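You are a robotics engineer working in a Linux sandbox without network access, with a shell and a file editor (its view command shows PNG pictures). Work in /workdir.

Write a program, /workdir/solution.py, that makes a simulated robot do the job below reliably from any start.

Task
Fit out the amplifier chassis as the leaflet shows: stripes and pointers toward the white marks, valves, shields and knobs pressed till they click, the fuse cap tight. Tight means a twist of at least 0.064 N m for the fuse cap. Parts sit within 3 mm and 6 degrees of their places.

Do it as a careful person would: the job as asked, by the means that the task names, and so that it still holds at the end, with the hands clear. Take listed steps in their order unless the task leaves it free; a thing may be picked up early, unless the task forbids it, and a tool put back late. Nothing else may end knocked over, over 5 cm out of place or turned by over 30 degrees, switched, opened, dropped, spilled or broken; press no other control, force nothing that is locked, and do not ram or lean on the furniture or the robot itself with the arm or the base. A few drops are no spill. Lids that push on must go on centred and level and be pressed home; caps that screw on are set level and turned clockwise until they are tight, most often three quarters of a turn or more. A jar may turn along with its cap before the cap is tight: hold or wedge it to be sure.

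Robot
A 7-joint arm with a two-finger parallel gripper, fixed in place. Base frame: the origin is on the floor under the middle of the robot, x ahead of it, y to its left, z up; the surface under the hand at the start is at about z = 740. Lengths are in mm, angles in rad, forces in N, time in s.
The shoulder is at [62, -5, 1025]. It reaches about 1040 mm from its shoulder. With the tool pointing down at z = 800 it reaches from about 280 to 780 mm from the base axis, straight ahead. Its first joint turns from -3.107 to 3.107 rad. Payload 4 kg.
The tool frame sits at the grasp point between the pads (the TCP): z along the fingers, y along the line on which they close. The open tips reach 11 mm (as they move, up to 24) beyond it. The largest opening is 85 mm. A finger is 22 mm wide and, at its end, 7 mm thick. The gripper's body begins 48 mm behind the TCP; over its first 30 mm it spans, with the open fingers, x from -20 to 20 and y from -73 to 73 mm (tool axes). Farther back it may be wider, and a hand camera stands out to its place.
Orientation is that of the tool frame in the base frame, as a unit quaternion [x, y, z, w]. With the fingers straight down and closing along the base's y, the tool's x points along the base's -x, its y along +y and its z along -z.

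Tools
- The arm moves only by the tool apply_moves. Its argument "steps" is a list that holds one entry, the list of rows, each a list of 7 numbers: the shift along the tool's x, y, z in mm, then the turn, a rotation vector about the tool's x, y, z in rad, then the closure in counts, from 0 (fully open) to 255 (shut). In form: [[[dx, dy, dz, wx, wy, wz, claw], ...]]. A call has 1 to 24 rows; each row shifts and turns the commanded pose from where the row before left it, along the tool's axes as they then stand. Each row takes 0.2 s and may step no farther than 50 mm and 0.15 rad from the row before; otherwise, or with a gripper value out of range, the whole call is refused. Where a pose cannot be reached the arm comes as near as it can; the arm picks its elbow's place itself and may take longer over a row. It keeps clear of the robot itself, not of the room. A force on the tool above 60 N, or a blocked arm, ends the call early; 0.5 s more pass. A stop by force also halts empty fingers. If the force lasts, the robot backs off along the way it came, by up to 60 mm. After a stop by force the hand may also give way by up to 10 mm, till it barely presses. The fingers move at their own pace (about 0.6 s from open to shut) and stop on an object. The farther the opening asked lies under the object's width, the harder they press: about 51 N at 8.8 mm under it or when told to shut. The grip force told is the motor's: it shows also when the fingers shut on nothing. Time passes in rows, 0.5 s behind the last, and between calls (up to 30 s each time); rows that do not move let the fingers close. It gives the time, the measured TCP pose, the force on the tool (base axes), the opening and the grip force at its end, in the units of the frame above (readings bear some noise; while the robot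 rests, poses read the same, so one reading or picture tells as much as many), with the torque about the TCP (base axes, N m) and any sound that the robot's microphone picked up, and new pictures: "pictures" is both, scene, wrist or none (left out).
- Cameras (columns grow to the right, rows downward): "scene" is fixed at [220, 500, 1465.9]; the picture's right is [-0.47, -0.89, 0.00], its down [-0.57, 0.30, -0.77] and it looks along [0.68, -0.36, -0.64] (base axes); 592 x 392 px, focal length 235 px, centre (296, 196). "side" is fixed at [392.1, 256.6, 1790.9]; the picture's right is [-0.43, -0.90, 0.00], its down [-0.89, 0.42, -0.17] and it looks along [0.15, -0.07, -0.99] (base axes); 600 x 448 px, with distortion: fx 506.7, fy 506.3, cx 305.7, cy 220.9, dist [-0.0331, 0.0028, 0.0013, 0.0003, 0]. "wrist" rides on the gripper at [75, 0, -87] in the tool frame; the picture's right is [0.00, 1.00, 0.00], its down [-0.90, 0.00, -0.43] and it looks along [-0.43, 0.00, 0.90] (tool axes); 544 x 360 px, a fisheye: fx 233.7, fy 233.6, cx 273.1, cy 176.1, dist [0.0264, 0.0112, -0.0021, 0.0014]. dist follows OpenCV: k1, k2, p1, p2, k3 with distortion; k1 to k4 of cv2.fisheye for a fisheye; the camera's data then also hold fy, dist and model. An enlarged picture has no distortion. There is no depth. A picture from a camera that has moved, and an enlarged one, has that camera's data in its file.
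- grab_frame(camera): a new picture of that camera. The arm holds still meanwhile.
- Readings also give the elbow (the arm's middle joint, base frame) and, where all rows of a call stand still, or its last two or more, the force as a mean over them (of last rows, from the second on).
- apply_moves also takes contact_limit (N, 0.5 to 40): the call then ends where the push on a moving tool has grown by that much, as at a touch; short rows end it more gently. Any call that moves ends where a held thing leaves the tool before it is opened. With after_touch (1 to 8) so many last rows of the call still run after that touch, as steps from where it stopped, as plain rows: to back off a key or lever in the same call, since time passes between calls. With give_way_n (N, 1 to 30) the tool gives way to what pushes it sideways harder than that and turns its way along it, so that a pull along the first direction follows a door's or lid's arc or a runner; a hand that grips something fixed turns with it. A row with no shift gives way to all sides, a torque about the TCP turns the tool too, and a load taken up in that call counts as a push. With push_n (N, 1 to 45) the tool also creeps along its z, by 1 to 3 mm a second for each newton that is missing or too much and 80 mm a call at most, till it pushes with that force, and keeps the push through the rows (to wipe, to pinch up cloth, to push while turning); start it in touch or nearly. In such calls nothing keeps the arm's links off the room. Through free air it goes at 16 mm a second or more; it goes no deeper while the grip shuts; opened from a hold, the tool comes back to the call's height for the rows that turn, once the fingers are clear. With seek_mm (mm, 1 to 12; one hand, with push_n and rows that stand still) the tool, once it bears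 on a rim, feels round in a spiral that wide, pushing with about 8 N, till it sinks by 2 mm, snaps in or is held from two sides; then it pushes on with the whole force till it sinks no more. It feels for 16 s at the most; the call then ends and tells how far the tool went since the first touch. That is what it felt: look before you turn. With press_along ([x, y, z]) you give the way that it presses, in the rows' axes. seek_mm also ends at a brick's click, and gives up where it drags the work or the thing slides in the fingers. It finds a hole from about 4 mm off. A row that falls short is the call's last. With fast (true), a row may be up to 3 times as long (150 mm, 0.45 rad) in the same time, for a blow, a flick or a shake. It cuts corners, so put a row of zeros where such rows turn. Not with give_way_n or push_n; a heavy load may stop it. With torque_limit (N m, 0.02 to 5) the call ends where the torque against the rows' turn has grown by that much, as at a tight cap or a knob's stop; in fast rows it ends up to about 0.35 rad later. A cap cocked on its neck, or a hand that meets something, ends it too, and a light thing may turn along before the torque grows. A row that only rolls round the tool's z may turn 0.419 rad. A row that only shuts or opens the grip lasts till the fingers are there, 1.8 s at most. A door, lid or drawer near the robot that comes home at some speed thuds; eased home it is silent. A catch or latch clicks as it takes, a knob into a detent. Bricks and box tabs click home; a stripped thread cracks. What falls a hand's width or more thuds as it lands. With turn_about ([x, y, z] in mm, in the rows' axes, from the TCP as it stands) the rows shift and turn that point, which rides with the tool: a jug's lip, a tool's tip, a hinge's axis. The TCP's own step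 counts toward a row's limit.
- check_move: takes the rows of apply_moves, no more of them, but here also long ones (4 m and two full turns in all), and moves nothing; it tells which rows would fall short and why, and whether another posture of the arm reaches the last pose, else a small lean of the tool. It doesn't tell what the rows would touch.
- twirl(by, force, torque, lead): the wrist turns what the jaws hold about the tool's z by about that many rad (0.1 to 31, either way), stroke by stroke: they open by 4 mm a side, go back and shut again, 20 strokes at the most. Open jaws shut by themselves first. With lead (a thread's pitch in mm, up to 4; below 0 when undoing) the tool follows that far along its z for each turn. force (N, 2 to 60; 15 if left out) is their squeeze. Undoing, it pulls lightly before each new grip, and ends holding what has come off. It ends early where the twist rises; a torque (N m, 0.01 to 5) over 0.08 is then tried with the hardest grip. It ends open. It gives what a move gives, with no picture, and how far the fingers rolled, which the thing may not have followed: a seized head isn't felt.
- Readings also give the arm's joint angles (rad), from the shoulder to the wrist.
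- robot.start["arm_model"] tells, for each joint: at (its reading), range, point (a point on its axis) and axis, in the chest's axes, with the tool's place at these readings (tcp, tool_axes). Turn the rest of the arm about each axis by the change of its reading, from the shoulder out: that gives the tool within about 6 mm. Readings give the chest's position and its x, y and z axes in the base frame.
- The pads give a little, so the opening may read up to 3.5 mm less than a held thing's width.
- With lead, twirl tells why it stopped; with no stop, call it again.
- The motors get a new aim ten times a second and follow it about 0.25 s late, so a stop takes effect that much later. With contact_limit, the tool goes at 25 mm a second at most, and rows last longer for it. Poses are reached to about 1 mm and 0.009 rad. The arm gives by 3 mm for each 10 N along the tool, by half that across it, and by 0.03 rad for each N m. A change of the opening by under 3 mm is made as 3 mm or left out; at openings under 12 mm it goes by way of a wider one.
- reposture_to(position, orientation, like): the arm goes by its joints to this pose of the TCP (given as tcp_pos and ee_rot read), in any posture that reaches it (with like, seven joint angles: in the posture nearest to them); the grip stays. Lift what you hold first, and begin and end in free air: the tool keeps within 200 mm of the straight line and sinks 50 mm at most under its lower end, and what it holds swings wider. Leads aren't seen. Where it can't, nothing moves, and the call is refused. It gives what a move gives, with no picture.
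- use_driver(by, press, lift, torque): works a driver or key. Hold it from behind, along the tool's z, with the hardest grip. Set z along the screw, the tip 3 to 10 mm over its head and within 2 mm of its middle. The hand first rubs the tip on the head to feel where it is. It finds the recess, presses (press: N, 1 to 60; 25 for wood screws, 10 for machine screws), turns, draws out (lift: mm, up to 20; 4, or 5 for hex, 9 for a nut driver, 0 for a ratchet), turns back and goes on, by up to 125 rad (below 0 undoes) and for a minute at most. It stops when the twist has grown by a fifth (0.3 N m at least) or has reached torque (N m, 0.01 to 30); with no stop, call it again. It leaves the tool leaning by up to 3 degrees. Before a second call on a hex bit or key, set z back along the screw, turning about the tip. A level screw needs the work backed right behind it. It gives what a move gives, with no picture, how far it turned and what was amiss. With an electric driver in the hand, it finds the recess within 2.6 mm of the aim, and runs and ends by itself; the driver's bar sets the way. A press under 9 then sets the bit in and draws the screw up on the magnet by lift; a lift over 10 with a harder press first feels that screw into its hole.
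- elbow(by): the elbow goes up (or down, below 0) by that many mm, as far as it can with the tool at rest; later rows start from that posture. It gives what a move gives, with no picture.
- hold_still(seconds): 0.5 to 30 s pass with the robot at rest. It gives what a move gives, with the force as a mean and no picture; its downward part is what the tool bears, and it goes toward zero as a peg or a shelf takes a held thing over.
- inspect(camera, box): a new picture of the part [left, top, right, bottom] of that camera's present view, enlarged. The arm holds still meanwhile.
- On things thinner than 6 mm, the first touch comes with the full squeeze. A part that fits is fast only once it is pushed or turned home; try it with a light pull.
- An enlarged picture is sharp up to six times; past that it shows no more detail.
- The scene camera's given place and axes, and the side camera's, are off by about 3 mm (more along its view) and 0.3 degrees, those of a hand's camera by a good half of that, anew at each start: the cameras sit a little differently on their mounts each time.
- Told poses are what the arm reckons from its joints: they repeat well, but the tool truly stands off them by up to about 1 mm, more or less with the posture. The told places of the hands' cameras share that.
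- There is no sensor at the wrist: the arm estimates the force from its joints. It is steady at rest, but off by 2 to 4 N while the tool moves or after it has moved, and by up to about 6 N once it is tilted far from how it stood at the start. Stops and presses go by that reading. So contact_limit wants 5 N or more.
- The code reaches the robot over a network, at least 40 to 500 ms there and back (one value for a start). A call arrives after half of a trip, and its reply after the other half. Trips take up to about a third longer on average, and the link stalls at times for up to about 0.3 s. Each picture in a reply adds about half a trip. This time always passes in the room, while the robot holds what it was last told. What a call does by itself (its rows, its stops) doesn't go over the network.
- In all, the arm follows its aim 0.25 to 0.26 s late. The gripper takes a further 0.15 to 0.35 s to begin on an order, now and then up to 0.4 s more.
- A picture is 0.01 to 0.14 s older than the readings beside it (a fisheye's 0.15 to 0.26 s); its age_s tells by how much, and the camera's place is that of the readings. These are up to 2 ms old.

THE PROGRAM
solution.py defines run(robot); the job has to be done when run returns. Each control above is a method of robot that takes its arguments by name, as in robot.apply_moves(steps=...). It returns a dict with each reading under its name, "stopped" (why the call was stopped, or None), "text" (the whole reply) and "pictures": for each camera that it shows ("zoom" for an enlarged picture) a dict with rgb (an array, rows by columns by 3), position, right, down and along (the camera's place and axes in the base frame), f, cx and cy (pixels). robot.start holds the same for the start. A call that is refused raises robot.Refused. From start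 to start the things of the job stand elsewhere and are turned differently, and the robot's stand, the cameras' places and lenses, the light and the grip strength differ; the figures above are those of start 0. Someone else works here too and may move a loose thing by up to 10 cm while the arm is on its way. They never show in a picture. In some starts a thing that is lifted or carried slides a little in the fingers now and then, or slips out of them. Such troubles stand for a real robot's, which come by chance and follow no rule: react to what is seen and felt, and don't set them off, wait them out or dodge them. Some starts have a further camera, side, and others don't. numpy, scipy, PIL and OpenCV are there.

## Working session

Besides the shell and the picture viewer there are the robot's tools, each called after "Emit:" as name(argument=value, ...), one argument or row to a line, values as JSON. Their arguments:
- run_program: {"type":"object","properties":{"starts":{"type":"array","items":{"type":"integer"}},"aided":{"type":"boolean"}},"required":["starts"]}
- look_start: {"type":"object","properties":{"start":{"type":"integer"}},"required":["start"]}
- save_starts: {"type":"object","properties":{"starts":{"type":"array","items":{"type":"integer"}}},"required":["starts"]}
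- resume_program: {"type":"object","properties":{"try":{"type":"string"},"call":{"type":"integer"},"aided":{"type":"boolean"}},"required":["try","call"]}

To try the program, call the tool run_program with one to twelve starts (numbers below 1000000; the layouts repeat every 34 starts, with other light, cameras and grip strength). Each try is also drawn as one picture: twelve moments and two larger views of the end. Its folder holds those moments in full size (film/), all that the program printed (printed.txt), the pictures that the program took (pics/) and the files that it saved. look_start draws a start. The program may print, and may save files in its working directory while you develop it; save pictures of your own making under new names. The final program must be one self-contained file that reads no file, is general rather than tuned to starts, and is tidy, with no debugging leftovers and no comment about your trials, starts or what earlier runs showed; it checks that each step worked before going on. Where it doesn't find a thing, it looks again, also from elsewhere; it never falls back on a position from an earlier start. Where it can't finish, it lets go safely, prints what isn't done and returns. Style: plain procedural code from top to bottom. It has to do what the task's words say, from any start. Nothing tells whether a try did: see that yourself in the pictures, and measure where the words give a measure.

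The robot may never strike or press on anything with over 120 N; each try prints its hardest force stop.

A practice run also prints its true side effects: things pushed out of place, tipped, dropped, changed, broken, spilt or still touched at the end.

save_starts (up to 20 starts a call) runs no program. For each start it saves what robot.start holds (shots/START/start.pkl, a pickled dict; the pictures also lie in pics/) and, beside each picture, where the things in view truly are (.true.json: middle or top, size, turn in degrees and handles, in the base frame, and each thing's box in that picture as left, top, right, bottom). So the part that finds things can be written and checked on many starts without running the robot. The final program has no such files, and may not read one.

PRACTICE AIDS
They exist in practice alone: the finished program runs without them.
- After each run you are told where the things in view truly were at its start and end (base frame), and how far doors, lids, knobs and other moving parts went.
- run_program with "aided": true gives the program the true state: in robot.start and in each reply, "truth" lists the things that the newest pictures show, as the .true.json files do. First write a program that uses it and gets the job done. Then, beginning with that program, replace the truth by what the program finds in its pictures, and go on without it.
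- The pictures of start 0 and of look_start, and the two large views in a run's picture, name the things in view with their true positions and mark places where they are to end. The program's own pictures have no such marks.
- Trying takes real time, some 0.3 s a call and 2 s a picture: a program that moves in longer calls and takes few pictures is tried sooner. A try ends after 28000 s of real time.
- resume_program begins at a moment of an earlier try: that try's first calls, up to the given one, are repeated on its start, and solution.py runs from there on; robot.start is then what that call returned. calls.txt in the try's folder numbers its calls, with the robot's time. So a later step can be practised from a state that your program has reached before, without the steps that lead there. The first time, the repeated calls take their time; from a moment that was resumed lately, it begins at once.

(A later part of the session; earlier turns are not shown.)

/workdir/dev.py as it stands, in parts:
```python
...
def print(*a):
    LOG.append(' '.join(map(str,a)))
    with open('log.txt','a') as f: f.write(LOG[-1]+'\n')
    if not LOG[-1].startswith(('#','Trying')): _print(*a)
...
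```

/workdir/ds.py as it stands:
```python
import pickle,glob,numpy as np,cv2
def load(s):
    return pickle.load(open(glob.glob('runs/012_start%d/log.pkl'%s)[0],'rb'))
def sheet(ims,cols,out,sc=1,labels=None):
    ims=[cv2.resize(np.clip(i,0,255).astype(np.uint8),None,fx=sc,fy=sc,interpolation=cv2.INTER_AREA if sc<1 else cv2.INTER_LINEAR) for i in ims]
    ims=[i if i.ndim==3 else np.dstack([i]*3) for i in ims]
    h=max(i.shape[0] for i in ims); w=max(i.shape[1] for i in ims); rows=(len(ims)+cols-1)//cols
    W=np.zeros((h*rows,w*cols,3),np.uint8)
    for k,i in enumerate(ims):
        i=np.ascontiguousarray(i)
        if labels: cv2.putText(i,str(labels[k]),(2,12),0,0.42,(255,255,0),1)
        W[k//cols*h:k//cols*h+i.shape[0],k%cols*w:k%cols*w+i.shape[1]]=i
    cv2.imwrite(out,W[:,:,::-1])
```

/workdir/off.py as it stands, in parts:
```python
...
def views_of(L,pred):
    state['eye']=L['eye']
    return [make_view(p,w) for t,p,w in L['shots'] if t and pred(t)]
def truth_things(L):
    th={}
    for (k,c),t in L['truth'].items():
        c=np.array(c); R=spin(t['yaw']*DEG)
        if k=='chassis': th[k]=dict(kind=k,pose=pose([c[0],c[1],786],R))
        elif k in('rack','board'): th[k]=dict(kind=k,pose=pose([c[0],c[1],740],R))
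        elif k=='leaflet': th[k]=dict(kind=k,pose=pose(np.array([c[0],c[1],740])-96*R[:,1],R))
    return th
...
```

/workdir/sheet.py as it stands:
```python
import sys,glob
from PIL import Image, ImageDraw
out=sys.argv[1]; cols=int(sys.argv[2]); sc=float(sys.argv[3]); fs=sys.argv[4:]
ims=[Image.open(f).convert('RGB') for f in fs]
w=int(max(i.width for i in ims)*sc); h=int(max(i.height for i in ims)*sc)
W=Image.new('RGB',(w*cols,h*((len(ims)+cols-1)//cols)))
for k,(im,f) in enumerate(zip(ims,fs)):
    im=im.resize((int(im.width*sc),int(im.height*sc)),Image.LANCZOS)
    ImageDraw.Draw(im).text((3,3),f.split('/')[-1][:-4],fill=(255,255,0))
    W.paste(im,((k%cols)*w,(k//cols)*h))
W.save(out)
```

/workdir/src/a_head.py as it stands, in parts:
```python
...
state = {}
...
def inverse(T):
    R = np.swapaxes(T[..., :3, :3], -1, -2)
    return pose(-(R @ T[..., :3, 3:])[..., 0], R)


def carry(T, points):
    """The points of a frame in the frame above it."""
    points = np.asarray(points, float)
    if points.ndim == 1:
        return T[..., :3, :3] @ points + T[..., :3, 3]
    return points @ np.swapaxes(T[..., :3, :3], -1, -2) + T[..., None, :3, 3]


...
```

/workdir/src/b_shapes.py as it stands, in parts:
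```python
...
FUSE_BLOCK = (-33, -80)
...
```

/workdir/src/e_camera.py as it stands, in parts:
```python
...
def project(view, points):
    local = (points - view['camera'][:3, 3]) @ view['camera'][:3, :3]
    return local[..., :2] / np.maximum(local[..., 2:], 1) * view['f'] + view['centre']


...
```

View /workdir/runs/017_start17/film.png

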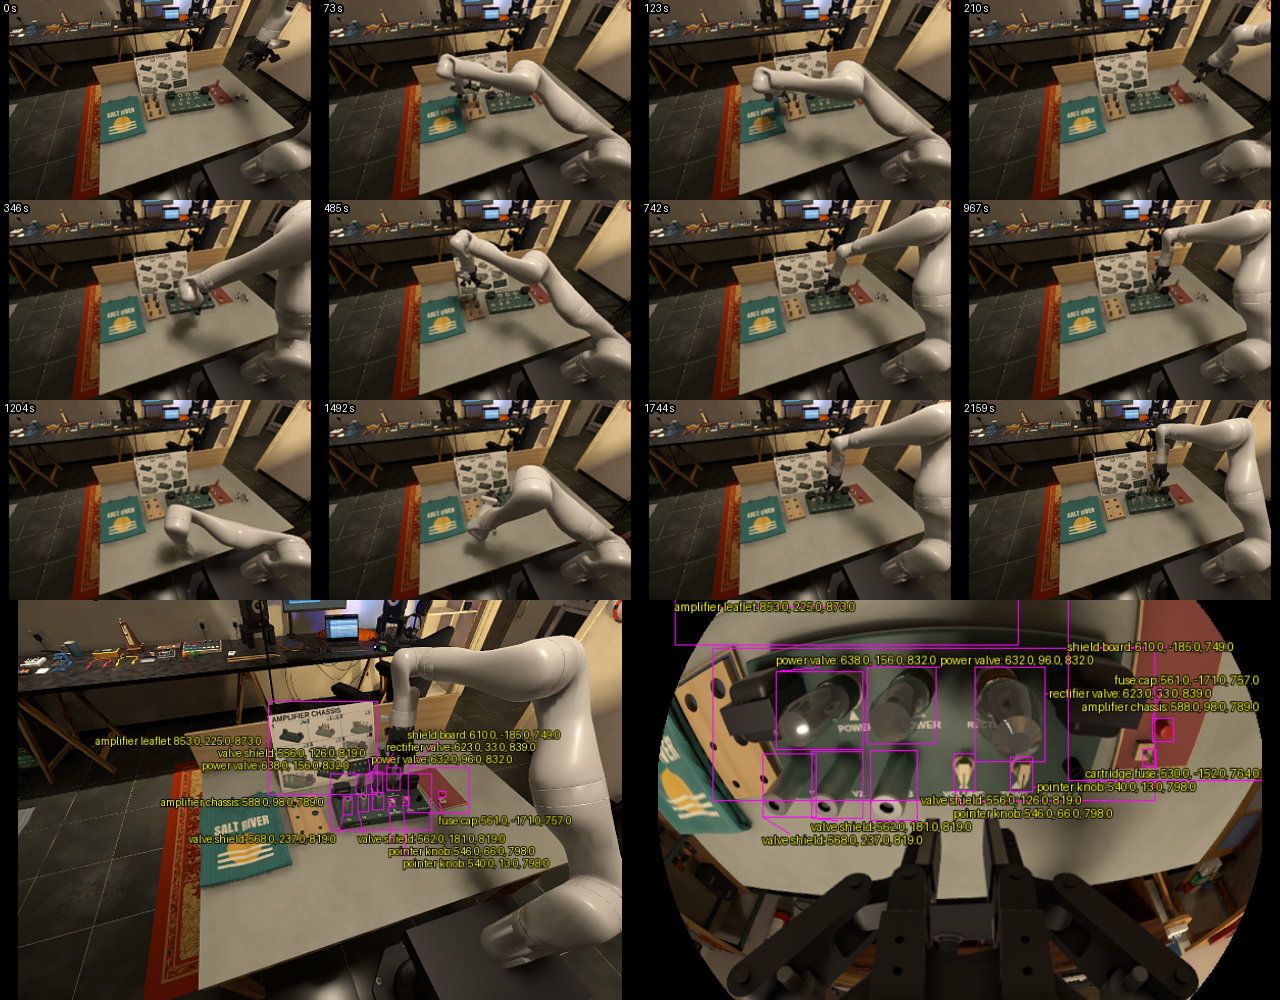

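```bash
cd /workdir && cut -c1-170 runs/017_start17/log.txt | grep -v "checkpoint\|candidate\|refit" | sed -n '/^#156/,$p'
```

```text
#156 c354 t827 r915 REFUSED reposture_to it found no way there; nothing moved
Trying again: no free way for the arm.
#161 c376 t879 r967 examine rectifier 0.40 <332.9 -298.4 754.0 z(0.77 0.63 0.06) yaw-47.0>
#168 c376 t879 r969 plan rectifier 4.16 (np.int64(9), np.int64(191)) <-10.6 -10.6 30.8 z(0.61 0.61 -0.50) yaw45.0> None
#169 c379 t887 r975 still there rectifier 0.55 1.47 <332.8 -298.5 754.0 z(0.77 0.63 0.05) yaw-47.9>
#170 c384 t896 r982 gripped rectifier 31.60 31.40
#171 c389 t908 r998 grip rectifier [0.1  0.08] <-0.0 0.1 1.8 z(-0.00 -0.00 1.00) yaw0.0> <379.9 -381.4 769.0 z(-0.01 0.00 1.00) yaw0.1>
#172 c391 t913 r1003 put down 2.47
#173 c402 t932 r1021 examine rectifier 0.33 <379.9 -382.0 740.0 z(-0.00 -0.00 1.00) yaw-7.1>
#175 c402 t932 r1021 stripe [0.   1.28 0.  ] [-0.89  0.77  0.17]
#176 c402 t932 r1022 plan rectifier 1.58 (np.int64(0), np.int64(3)) <0.0 0.0 84.9 z(0.00 0.00 -1.00) yaw90.0> (61, 42)
#177 c405 t946 r1032 still there rectifier 0.16 1.16 <379.8 -383.1 739.8 z(-0.01 0.00 1.00) yaw96.2>
#178 c409 t955 r1039 gripped rectifier 38.80 38.40
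#179 c414 t966 r1055 grip rectifier [0.37 0.3 ] <-0.5 -0.4 0.8 z(0.00 -0.00 1.00) yaw-0.0> <623.3 35.2 826.4 z(-0.00 -0.00 1.00) yaw-96.2>
#180 c415 t966 r1057 chassis [0.43] [0.39] [ 0.31  0.05 -0.02] <589.0 99.0 785.3 z(-0.00 0.00 1.00) yaw-96.3>
#181 c420 t974 r1069 touched 11.47
#182 c421 t978 r1076 sought 2.29 stopped in row 1: it sank and bears again, or is held from two sides; the commanded pose i [0.7, 0.2, -9.2]
#183 c421 t978 r1076 pressed snap [0.3, 0.3, 0.4]
#184 c422 t981 r1081 height 2.29
#187 c424 t985 r1088 plan preamp 2.33 (np.int64(0), np.int64(0)) <0.0 0.0 42.3 z(0.00 0.00 -1.00) yaw-90.0> (-136, -35)
#188 c428 t997 r1098 still there preamp 0.18 0.90 <542.5 342.9 752.2 z(-0.00 0.00 1.00) yaw5.8>
#189 c433 t1006 r1104 gripped preamp 20.90 20.80
#190 c437 t1023 r1127 grip preamp [0.34 0.28] <0.1 0.1 -0.5 z(-0.00 -0.00 1.00) yaw-0.0> <568.8 238.0 824.2 z(-0.01 0.00 1.00) yaw-96.2>
#191 c438 t1023 r1129 chassis [0.58] [0.48] [-0.18 -0.67 -0.01] <588.3 99.3 785.3 z(-0.00 0.00 1.00) yaw-96.2>
#192 c443 t1031 r1141 touched 7.40
#193 c444 t1039 r1156 sought 0.60 stopped in row 1: it sank and bears again, or is held from two sides; the commanded pose i [0.2, -0.1, -6.0]
#194 c444 t1039 r1156 pressed snap [-0.7, 2.1, 1.4]
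#195 c445 t1042 r1160 height 0.60
#197 c447 t1045 r1181 plan preamp 2.54 (np.int64(20), np.int64(218)) <18.9 10.9 18.7 z(-0.84 -0.48 0.26) yaw-150.0> None
#198 c454 t1077 r1205 still there preamp 0.36 0.86 <542.4 409.9 813.8 z(-0.02 -0.00 -1.00) yaw-179.7>
#199 c459 t1086 r1294 gripped preamp 20.90 20.80
#200 c463 t1093 r1323 REFUSED reposture_to it found no way there; nothing moved
Trying again: no free way for the arm.
#205 c485 t1147 r1381 examine preamp 0.51 <383.1 345.6 749.5 z(0.93 0.38 0.00) yaw-67.4>
#211 c485 t1147 r1382 plan preamp 0.77 (np.int64(8), np.int64(165)) <-17.2 -9.9 30.0 z(0.87 0.50 -0.00) yaw30.0> (-80, -35)
#212 c490 t1162 r1394 still there preamp 0.46 0.37 <383.2 345.7 749.5 z(0.92 0.38 0.01) yaw-66.9>
#213 c495 t1170 r1401 gripped preamp 20.90 20.80
#214 c502 t1187 r1425 grip preamp [0.33 0.31] <-1.1 -0.6 0.8 z(0.00 0.00 1.00) yaw0.0> <560.8 183.9 835.4 z(0.01 0.00 1.00) yaw-51.2>
#215 c503 t1187 r1427 chassis [0.29] [0.22] [-1.29  1.51  0.  ] <589.9 100.4 785.3 z(-0.00 0.00 1.00) yaw-96.1>
#216 c507 t1194 r1439 touched 8.39
#217 c508 t1204 r1460 sought 2.87 stopped in row 1: it sank and bears again, or is held from two sides; the commanded pose i [-2.2, 0.2, -7.3]
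#218 c508 t1204 r1460 pressed snap [-2.7, 2.4, 0.2]
#219 c509 t1207 r1465 height 2.90
#220 c511 t1209 r1470 STOP apply_moves stopped in row 5: the arm was blocked; the commanded pose is now the measured one
#222 c511 t1210 r1484 plan preamp 2.54 (np.int64(20), np.int64(218)) <18.9 10.9 18.7 z(-0.84 -0.48 0.26) yaw-150.0> None
#223 c516 t1232 r1504 still there preamp 0.33 0.88 <610.3 409.9 814.0 z(-0.01 0.00 -1.00) yaw-178.4>
#224 c521 t1242 r1632 gripped preamp 20.90 20.80
#225 c524 t1245 r1659 REFUSED reposture_to it found no way there; nothing moved
Trying again: no free way for the arm.
#230 c545 t1294 r1712 examine preamp 0.48 <386.2 334.3 739.0 z(0.00 0.00 1.00) yaw-1.5>
#237 c545 t1294 r1713 plan preamp 2.24 (np.int64(0), np.int64(5)) <0.0 0.0 48.3 z(0.00 0.00 -1.00) yaw90.0> (-24, -35)
#238 c548 t1303 r1720 still there preamp 0.53 0.88 <385.8 335.0 739.3 z(0.00 -0.02 1.00) yaw-1.5>
#239 c553 t1312 r1726 gripped preamp 20.40 20.80
#240 c558 t1320 r1740 grip preamp [0.31 0.3 ] <-0.1 -1.0 -1.2 z(-0.00 0.00 1.00) yaw-0.0> <556.5 128.8 823.7 z(0.00 0.00 1.00) yaw-96.1>
#241 c559 t1320 r1742 chassis [0.52] [0.48] [ 1.02 -0.82 -0.05] <589.0 99.5 785.3 z(-0.00 0.00 1.00) yaw-96.2>
#242 c564 t1329 r1756 touched 5.96
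#243 c565 t1346 r1794 sought 3.07 None [-1.0, -1.4, -2.5]
#244 c566 t1349 r1799 pressed snap [-4.6, 10.6, 28.0]
#245 c567 t1351 r1804 height -0.64
#248 c569 t1355 r1813 plan shield 0.90 (np.int64(6), np.int64(131)) <-18.5 0.0 38.2 z(0.97 -0.00 -0.26) yaw-0.0> (-24, -35)
#249 c573 t1366 r1822 still there shield 0.52 0.81 <473.8 -342.8 753.2 z(0.84 -0.55 -0.01) yaw105.7>
#250 c578 t1373 r1827 gripped shield 26.70 27.40
#251 c585 t1392 r1853 grip shield [0.51 0.42] <1.3 0.1 1.0 z(-0.01 -0.00 1.00) yaw0.0> <556.8 128.4 875.1 z(-0.01 -0.01 1.00) yaw68.6>
#252 c586 t1392 r1855 chassis [0.14] [0.16] [-0.88 -0.83  0.  ] <588.3 100.4 785.3 z(-0.00 0.00 1.00) yaw-95.9>
Trying again: the chassis is no longer where it was.
#257 c608 t1446 r1910 examine shield 0.49 <378.4 298.0 739.3 z(-0.01 0.00 1.00) yaw5.8>
#261 c608 t1446 r1913 plan shield 0.90 (np.int64(6), np.int64(132)) <-18.5 0.0 48.2 z(0.97 -0.00 -0.26) yaw-0.0> (-136, -35)
#262 c614 t1467 r1928 still there shield 0.53 0.60 <521.6 -297.1 752.8 z(0.58 -0.82 0.00) yaw31.2>
#263 c619 t1475 r1933 gripped shield 27.60 27.40
#264 c625 t1488 r1952 grip shield [0.55 0.47] <-0.6 0.5 0.5 z(0.00 -0.00 1.00) yaw0.0> <568.4 239.8 875.3 z(0.00 -0.00 1.00) yaw-36.1>
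#265 c626 t1488 r1954 chassis [0.32] [0.21] [-0.65  1.11  0.01] <590.2 100.0 785.3 z(-0.00 0.00 1.00) yaw-96.0>
#266 c631 t1499 r1967 touched 8.67
#267 c632 t1517 r2014 sought 2.20 None [-1.5, -0.6, -0.4]
#268 c633 t1519 r2021 pressed snap [-9.1, 0.2, 27.9]
#269 c634 t1522 r2028 height 0.48
#271 c636 t1525 r2036 plan shield 1.80 (np.int64(2), np.int64(3)) <0.0 0.0 54.9 z(0.00 0.00 -1.00) yaw120.0> (-80, -35)
#272 c641 t1545 r2051 still there shield 0.38 0.87 <378.0 298.1 738.7 z(0.00 -0.00 1.00) yaw5.8>
#273 c646 t1554 r2057 gripped shield 26.70 27.40
#274 c650 t1562 r2073 grip shield [0.39 0.33] <-0.3 0.4 -2.1 z(0.02 -0.03 1.00) yaw0.0> <563.6 184.0 872.3 z(-0.03 -0.02 1.00) yaw-95.8>
#275 c651 t1562 r2075 chassis [0.48] [0.35] [ 0.68 -1.82 -0.02] <588.3 99.5 785.3 z(-0.00 0.00 1.00) yaw-96.3>
#276 c656 t1572 r2092 touched -0.59
#277 c657 t1575 r2100 pressed snap [-9.2, -3.9, 28.4]
#278 c658 t1577 r2107 height -2.09
#280 c660 t1580 r2113 plan shield 1.86 (np.int64(0), np.int64(4)) <0.0 0.0 55.9 z(0.00 0.00 -1.00) yaw90.0> (-24, -35)
#281 c665 t1592 r2122 still there shield 0.37 1.19 <696.3 -217.1 747.2 z(-0.01 -0.01 1.00) yaw-10.5>
#282 c670 t1600 r2129 gripped shield 27.60 27.40
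#283 c674 t1611 r2145 grip shield [0.62 0.52] <-0.1 -0.4 -2.2 z(-0.00 -0.03 1.00) yaw-0.0> <555.4 128.2 872.8 z(-0.03 0.00 1.00) yaw-96.0>
#284 c675 t1611 r2146 chassis [0.47] [0.41] [-0.21  0.68 -0.01] <589.0 99.6 785.3 z(-0.00 0.00 1.00) yaw-96.2>
#285 c678 t1620 r2159 touched -0.32
#286 c679 t1623 r2165 pressed snap [-4.9, -2.9, 22.2]
#287 c680 t1625 r2170 height -9.23
Trying again: the hand cannot get at the fuse.
Trying again: the hand cannot get at the fuse.
Trying again: the hand cannot get at the fuse.
Trying again: the hand cannot get at the fuse.
Trying again: the hand cannot get at the fuse.
Trying again: the hand cannot get at the fuse.
Trying again: the hand cannot get at the fuse.
Trying again: the hand cannot get at the fuse.
Trying again: the hand cannot get at the fuse.
Trying again: the hand cannot get at the fuse.
Trying again: the hand cannot get at the fuse.
Trying again: the hand cannot get at the fuse.
Trying again: the hand cannot get at the fuse.
Trying again: the hand cannot get at the fuse.
Trying again: the hand cannot get at the fuse.
Trying again: the hand cannot get at the fuse.
Trying again: the hand cannot get at the fuse.
Trying again: the hand cannot get at the fuse.
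Trying again: the hand cannot get at the fuse.
Trying again: the hand cannot get at the fuse.
Trying again: the hand cannot get at the fuse.
Trying again: the hand cannot get at the fuse.
Trying again: the hand cannot get at the fuse.
Trying again: the hand cannot get at the fuse.
Trying again: the hand cannot get at the fuse.
Trying again: the hand cannot get at the fuse.
Trying again: the hand cannot get at the fuse.
Trying again: the hand cannot get at the fuse.
Trying again: the hand cannot get at the fuse.
Trying again: the hand cannot get at the fuse.
#351 c712 t2068 r2892 plan knob 1.57 (np.int64(0), np.int64(54)) <0.0 11.5 36.0 z(0.00 -0.26 -0.97) yaw90.0> (90, -35)
#352 c717 t2078 r2900 still there knob 0.60 0.39 <609.0 -150.3 747.0 z(0.00 0.00 1.00) yaw-105.3>
#353 c722 t2086 r2907 gripped knob 10.40 9.40
#354 c727 t2093 r2918 grip knob [0.44 0.39] <-0.1 0.0 -1.0 z(0.00 -0.01 1.00) yaw-0.0> <543.9 15.1 824.0 z(-0.01 0.00 1.00) yaw-96.6>
#355 c728 t2093 r2920 chassis [0.3] [0.22] [ 0.44 -0.07 -0.03] <588.9 99.2 785.2 z(-0.00 0.00 1.00) yaw-96.2>
#356 c733 t2101 r2931 touched 2.63
#357 c735 t2106 r2943 pressed snap [-14.8, 0.5, 45.2]
#358 c736 t2109 r2949 height 0.73
#360 c738 t2113 r2955 plan knob 1.29 (np.int64(0), np.int64(54)) <0.0 11.5 36.0 z(0.00 -0.26 -0.97) yaw90.0> (36, -35)
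#361 c743 t2122 r2964 still there knob 0.46 0.45 <656.0 -155.2 747.0 z(-0.00 0.00 1.00) yaw-21.0>
#362 c748 t2130 r2971 gripped knob 10.40 9.40
#363 c753 t2141 r2988 grip knob [0.43 0.37] <-0.1 -0.2 -0.8 z(0.00 0.01 1.00) yaw-0.0> <549.6 68.4 824.1 z(0.01 -0.00 1.00) yaw-96.2>
#364 c754 t2141 r2990 chassis [0.27] [0.22] [-0.56 -0.07 -0.  ] <588.9 99.8 785.2 z(-0.00 0.00 1.00) yaw-96.2>
#365 c757 t2147 r2998 touched 2.73
#366 c759 t2152 r3010 pressed snap [-13.2, -2.2, 45.0]
#367 c760 t2154 r3017 height 1.03
Not done: the fuse at (143, -35) on the chassis.
Not done: the cap at (143, -35) on the chassis.
```

```bash
cd /workdir/runs/017_start17 && python3 ../../sheet.py /tmp/a.png 4 0.8 n074.jpg n089.jpg n091.jpg n096.jpg n098.jpg n121.jpg n131.jpg n136.jpg
```

```text
(no output)
```

View /tmp/a.png

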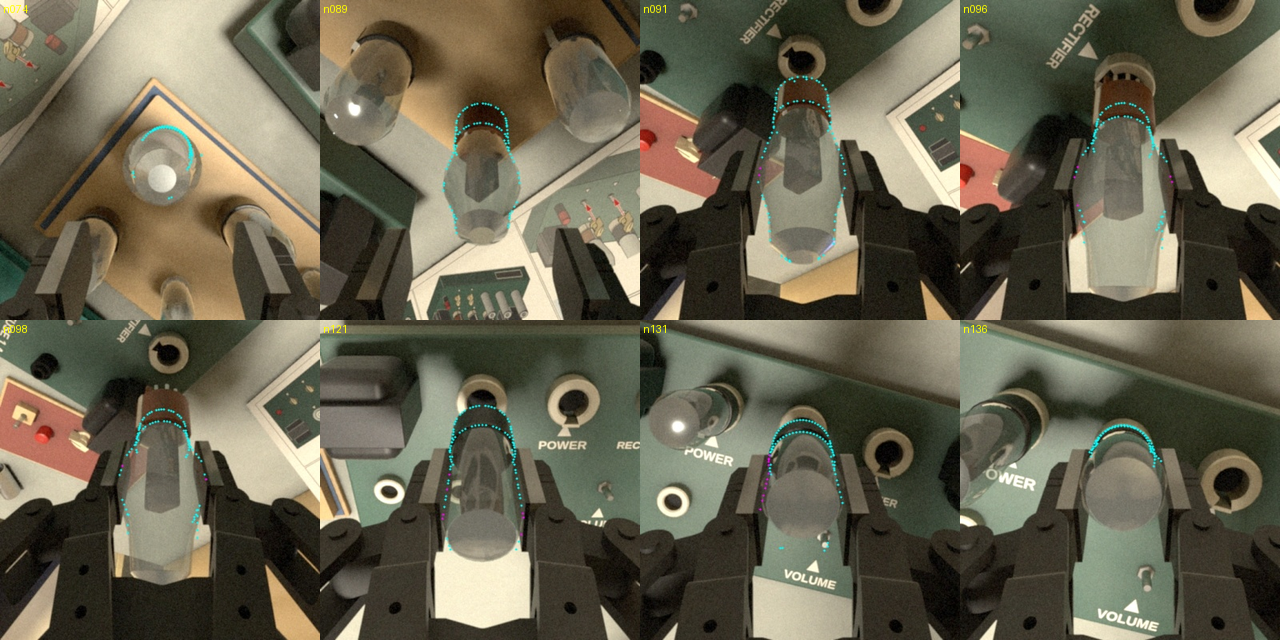

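```bash
cd /workdir; for d in runs/012_start*; do echo $d $(stat -c %y $d/pics/000_wrist.png | cut -c12-19) $(stat -c %y $d/log.pkl | cut -c12-19) $(tail -1 $d/calls.txt | cut -c1-40); done; python3 - <<'E'
import json,glob
zs=set()
for s in range(34):
    for f in glob.glob('/workdir/shots/%d/pics/*scene.true.json'%s):
        d=json.load(open(f)); d=d if isinstance(d,list) else d.get('things',d)
        for t in d:
            if t['name']=='amplifier chassis': zs.add(t['centre'][2]); last=t
print(zs,last)
E
sed -n 505,513p runs/017_start17/calls.txt | cut -c1-200; ls runs/017_start17 | grep -v "^n[0-9]\|^cp"; du -sh runs; df -h /workdir | tail -1
```

```text
runs/012_start68 00:00:00 22:04:49 82 164.5 s inspect
runs/012_start69 00:00:00 22:04:41 88 152.7 s inspect
runs/012_start70 00:00:00 22:04:38 77 152.9 s inspect
runs/012_start71 00:00:00 22:03:45 67 117.0 s inspect
runs/012_start72 00:00:00 22:05:18 79 178.3 s inspect
runs/012_start73 00:00:00 22:04:55 76 178.1 s inspect
runs/012_start74 00:00:00 22:03:39 63 113.9 s inspect
runs/012_start75 00:00:00 22:03:58 71 130.9 s inspect
runs/012_start76 00:00:00 22:03:36 58 111.1 s inspect
runs/012_start77 00:00:00 22:04:53 74 146.8 s inspect
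runs/012_start78 00:00:00 22:04:32 59 120.2 s inspect
runs/012_start79 00:00:00 22:05:11 85 162.9 s inspect
{789.0} {'name': 'amplifier chassis', 'centre': [581.0, 93.0, 789.0], 'size': [340.0, 170.0, 98.0], 'yaw': -95.0, 'tilt': 0, 'foot_top_z': [740.0, 838.0], 'box': [283, 152, 392, 245]}
505 1194.3 s apply_moves
506 1204.1 s apply_moves
507 1206.6 s apply_moves
508 1208.6 s apply_moves
509 1210.3 s apply_moves
510 1225.8 s apply_moves
511 1227.2 s reposture_to
512 1231.3 s reposture_to
513 1232.5 s reposture_to
calls.txt
film
film.png
log.txt
pics
printed.txt
solution.py
967M	runs
/dev/vda        252G  2.5G   79G   4% /
```

```bash
cd /workdir/runs/017_start17 && python3 - <<'E'
import cv2,numpy as np
ims=[cv2.imread(f) for f in('n025.jpg','n027.jpg','n062.jpg')]
ims=[cv2.resize(i[:,-1200:],(1200,400)) for i in ims]
cv2.imwrite('/tmp/a.png',np.vstack(ims))
E
```

```text
(no output)
```

View /tmp/a.png

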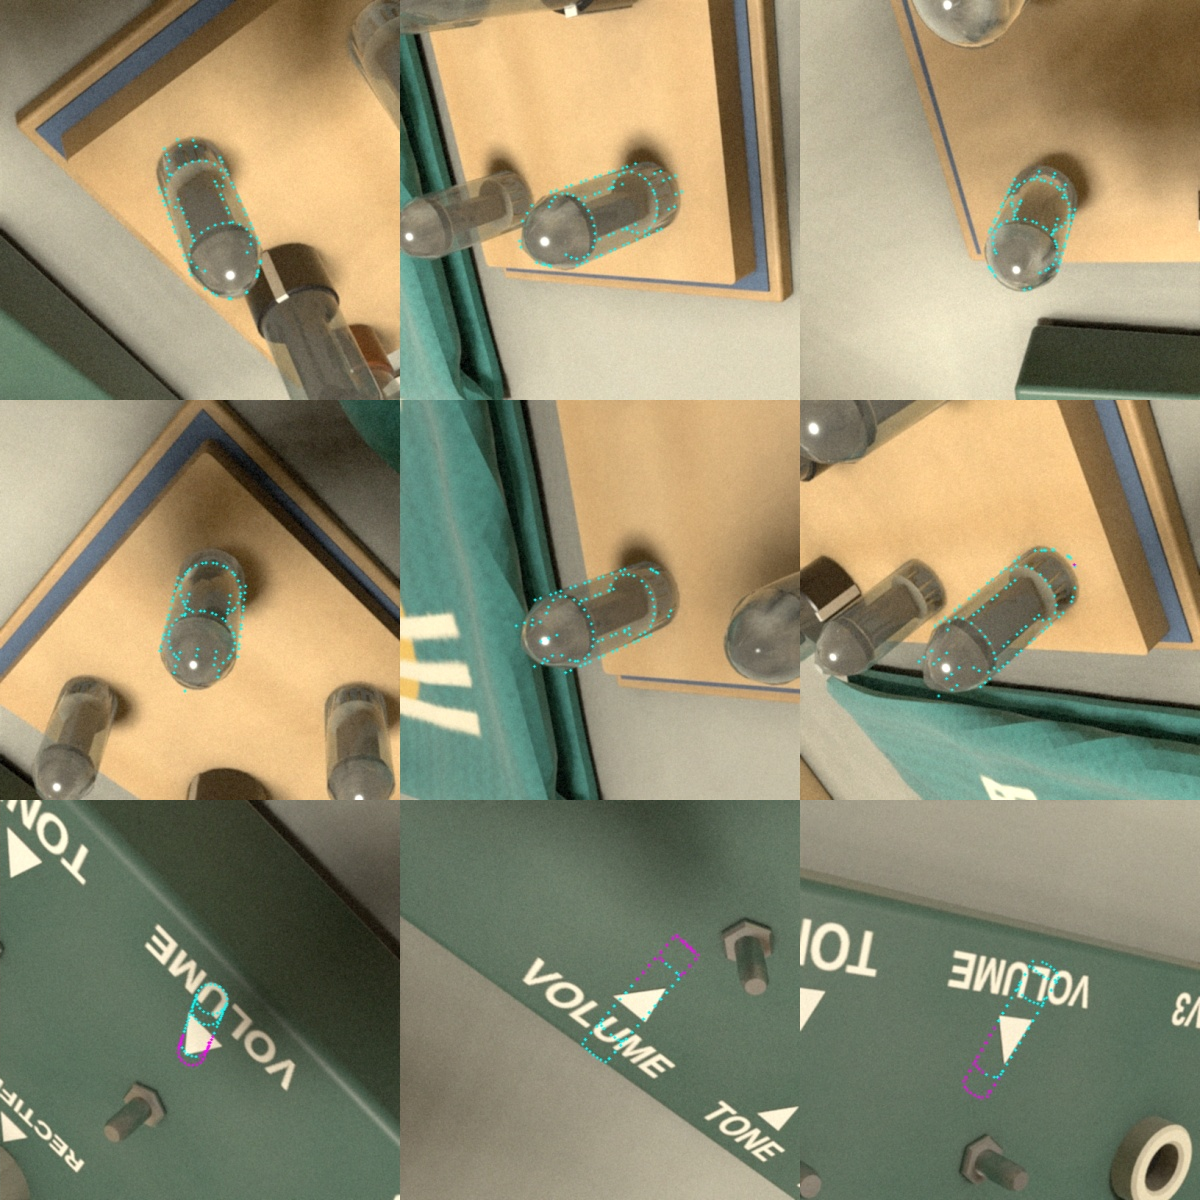

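```bash
cd /workdir && cat > t11.py <<'E'
exec(open('/workdir/off.py').read())
ims=[]
for s in (68,69,70,71):
    L=load(s); th=truth_things(L); state.update(th); state['things']=list(th.values())
    tags=sorted({t[:2] for t,p,w in L['shots'] if t and 'fuse' in str(t)},key=str); 
    V=views_of(L,lambda t:'fuse' in str(t))
    for v in V[:2]:
        im=v['rgb']; ims.append(np.ascontiguousarray((255*np.clip(im/np.percentile(im,99.5),0,1)**.8).astype(np.uint8)))
    print(s,tags,len(V))
cv2.imwrite('/tmp/a.png',np.vstack([np.hstack([cv2.resize(i,(320,320)) for i in ims[k:k+4]]) for k in (0,4) if len(ims)>=k+4])[:,:,::-1])
E
export OMP_NUM_THREADS=1; python3 t11.py; python3 sheet.py /tmp/b.png 2 1 shots/17/pics/*side.png start0/pics/000_side.png 2>&1 | tail -1; ls shots/17/pics
```

```text
68 [] 0
69 [] 0
70 [] 0
71 [] 0
000_scene.json
000_scene.png
000_scene.true.json
000_side.json
000_side.png
000_side.true.json
000_wrist.json
000_wrist.png
000_wrist.true.jsonTraceback (most recent call last):
  File "/workdir/t11.py", line 10, in <module>
    cv2.imwrite('/tmp/a.png',np.vstack([np.hstack([cv2.resize(i,(320,320)) for i in ims[k:k+4]]) for k in (0,4) if len(ims)>=k+4])[:,:,::-1])
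                             ~~~~~~~~~^^^^^^^^^^^^^^^^^^^^^^^^^^^^^^^^^^^^^^^^^^^^^^^^^^^^^^^^^^^^^^^^^^^^^^^^^^^^^^^^^^^^^^^^^^^^
    return _nx.concatenate(arrs, 0, dtype=dtype, casting=casting)
           ~~~~~~~~~~~~~~~^^^^^^^^^^^^^^^^^^^^^^^^^^^^^^^^^^^^^^^
ValueError: need at least one array to concatenate
```

View /tmp/a.png

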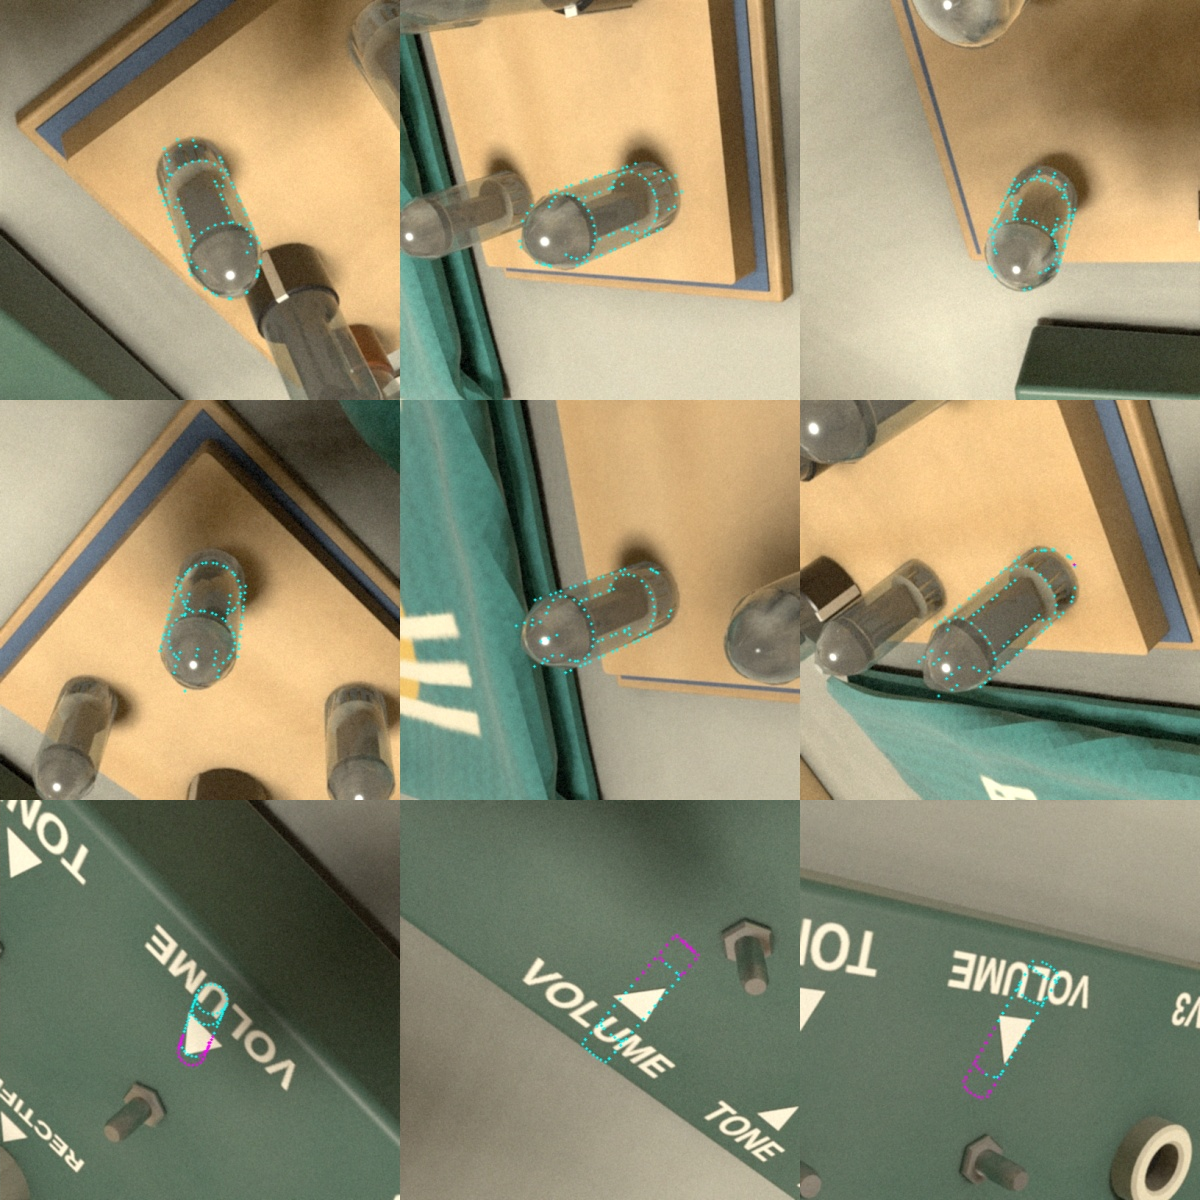

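```bash
cd /workdir && cat > t11.py <<'E'
exec(open('/workdir/off.py').read())
ims=[]
for s in range(68,80):
    L=load(s); th=truth_things(L)
    V=views_of(L,lambda t:True); p=carry(th['board']['pose'],[*FUSE_BLOCK,24]); c=[]
    for v in V:
        px=project(v,p); d=np.linalg.norm(p-v['camera'][:3,3]); r=int(22*v['f']/d)
        if px.min()>r and px[0]<v['rgb'].shape[1]-r and px[1]<v['rgb'].shape[0]-r and carry(inverse(v['camera']),p)[2]>0: c.append((r,px.astype(int),v))
    c.sort(key=lambda e:-e[0])
    for r,px,v in c[:2]:
        im=v['rgb']; im=(255*np.clip(im/np.percentile(im,99.5),0,1)**.8).astype(np.uint8)
        ims.append(cv2.resize(im[px[1]-r:px[1]+r,px[0]-r:px[0]+r],(200,200),interpolation=cv2.INTER_CUBIC))
cv2.imwrite('/tmp/a.png',np.vstack([np.hstack(ims[k:k+6]) for k in range(0,len(ims)-5,6)])[:,:,::-1])
E
export OMP_NUM_THREADS=1; python3 t11.py
```

```text
(no output)
```

View /tmp/a.png

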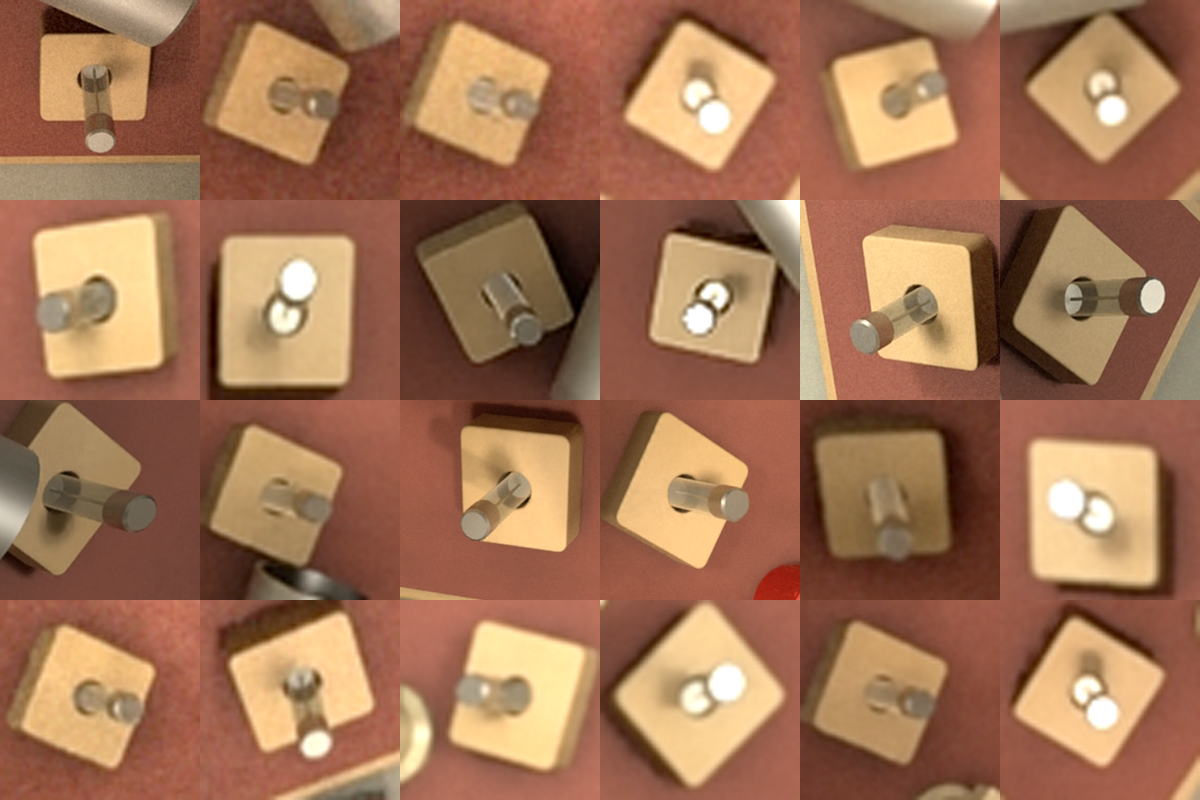

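View /tmp/b.png

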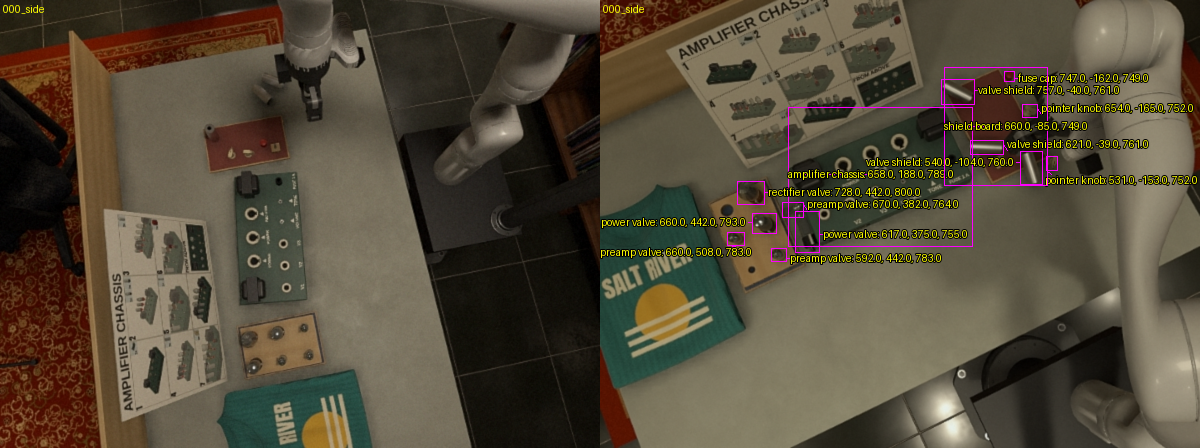

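```bash
cd /workdir/runs/017_start17 && ls film; ls pics | tail -3
```

```text
00_0s.png
01_73s.png
02_123s.png
03_210s.png
04_346s.png
05_485s.png
06_742s.png
07_967s.png
08_1204s.png
09_1492s.png
10_1744s.png
11_2159s.png
816_zoom.png
817_zoom.json
817_zoom.png
```

```bash
cd /workdir/runs/017_start17 && python3 ../../sheet.py /tmp/a.png 2 1 film/08_1204s.png n215.jpg n252.jpg n275.jpg
```

```text
(no output)
```

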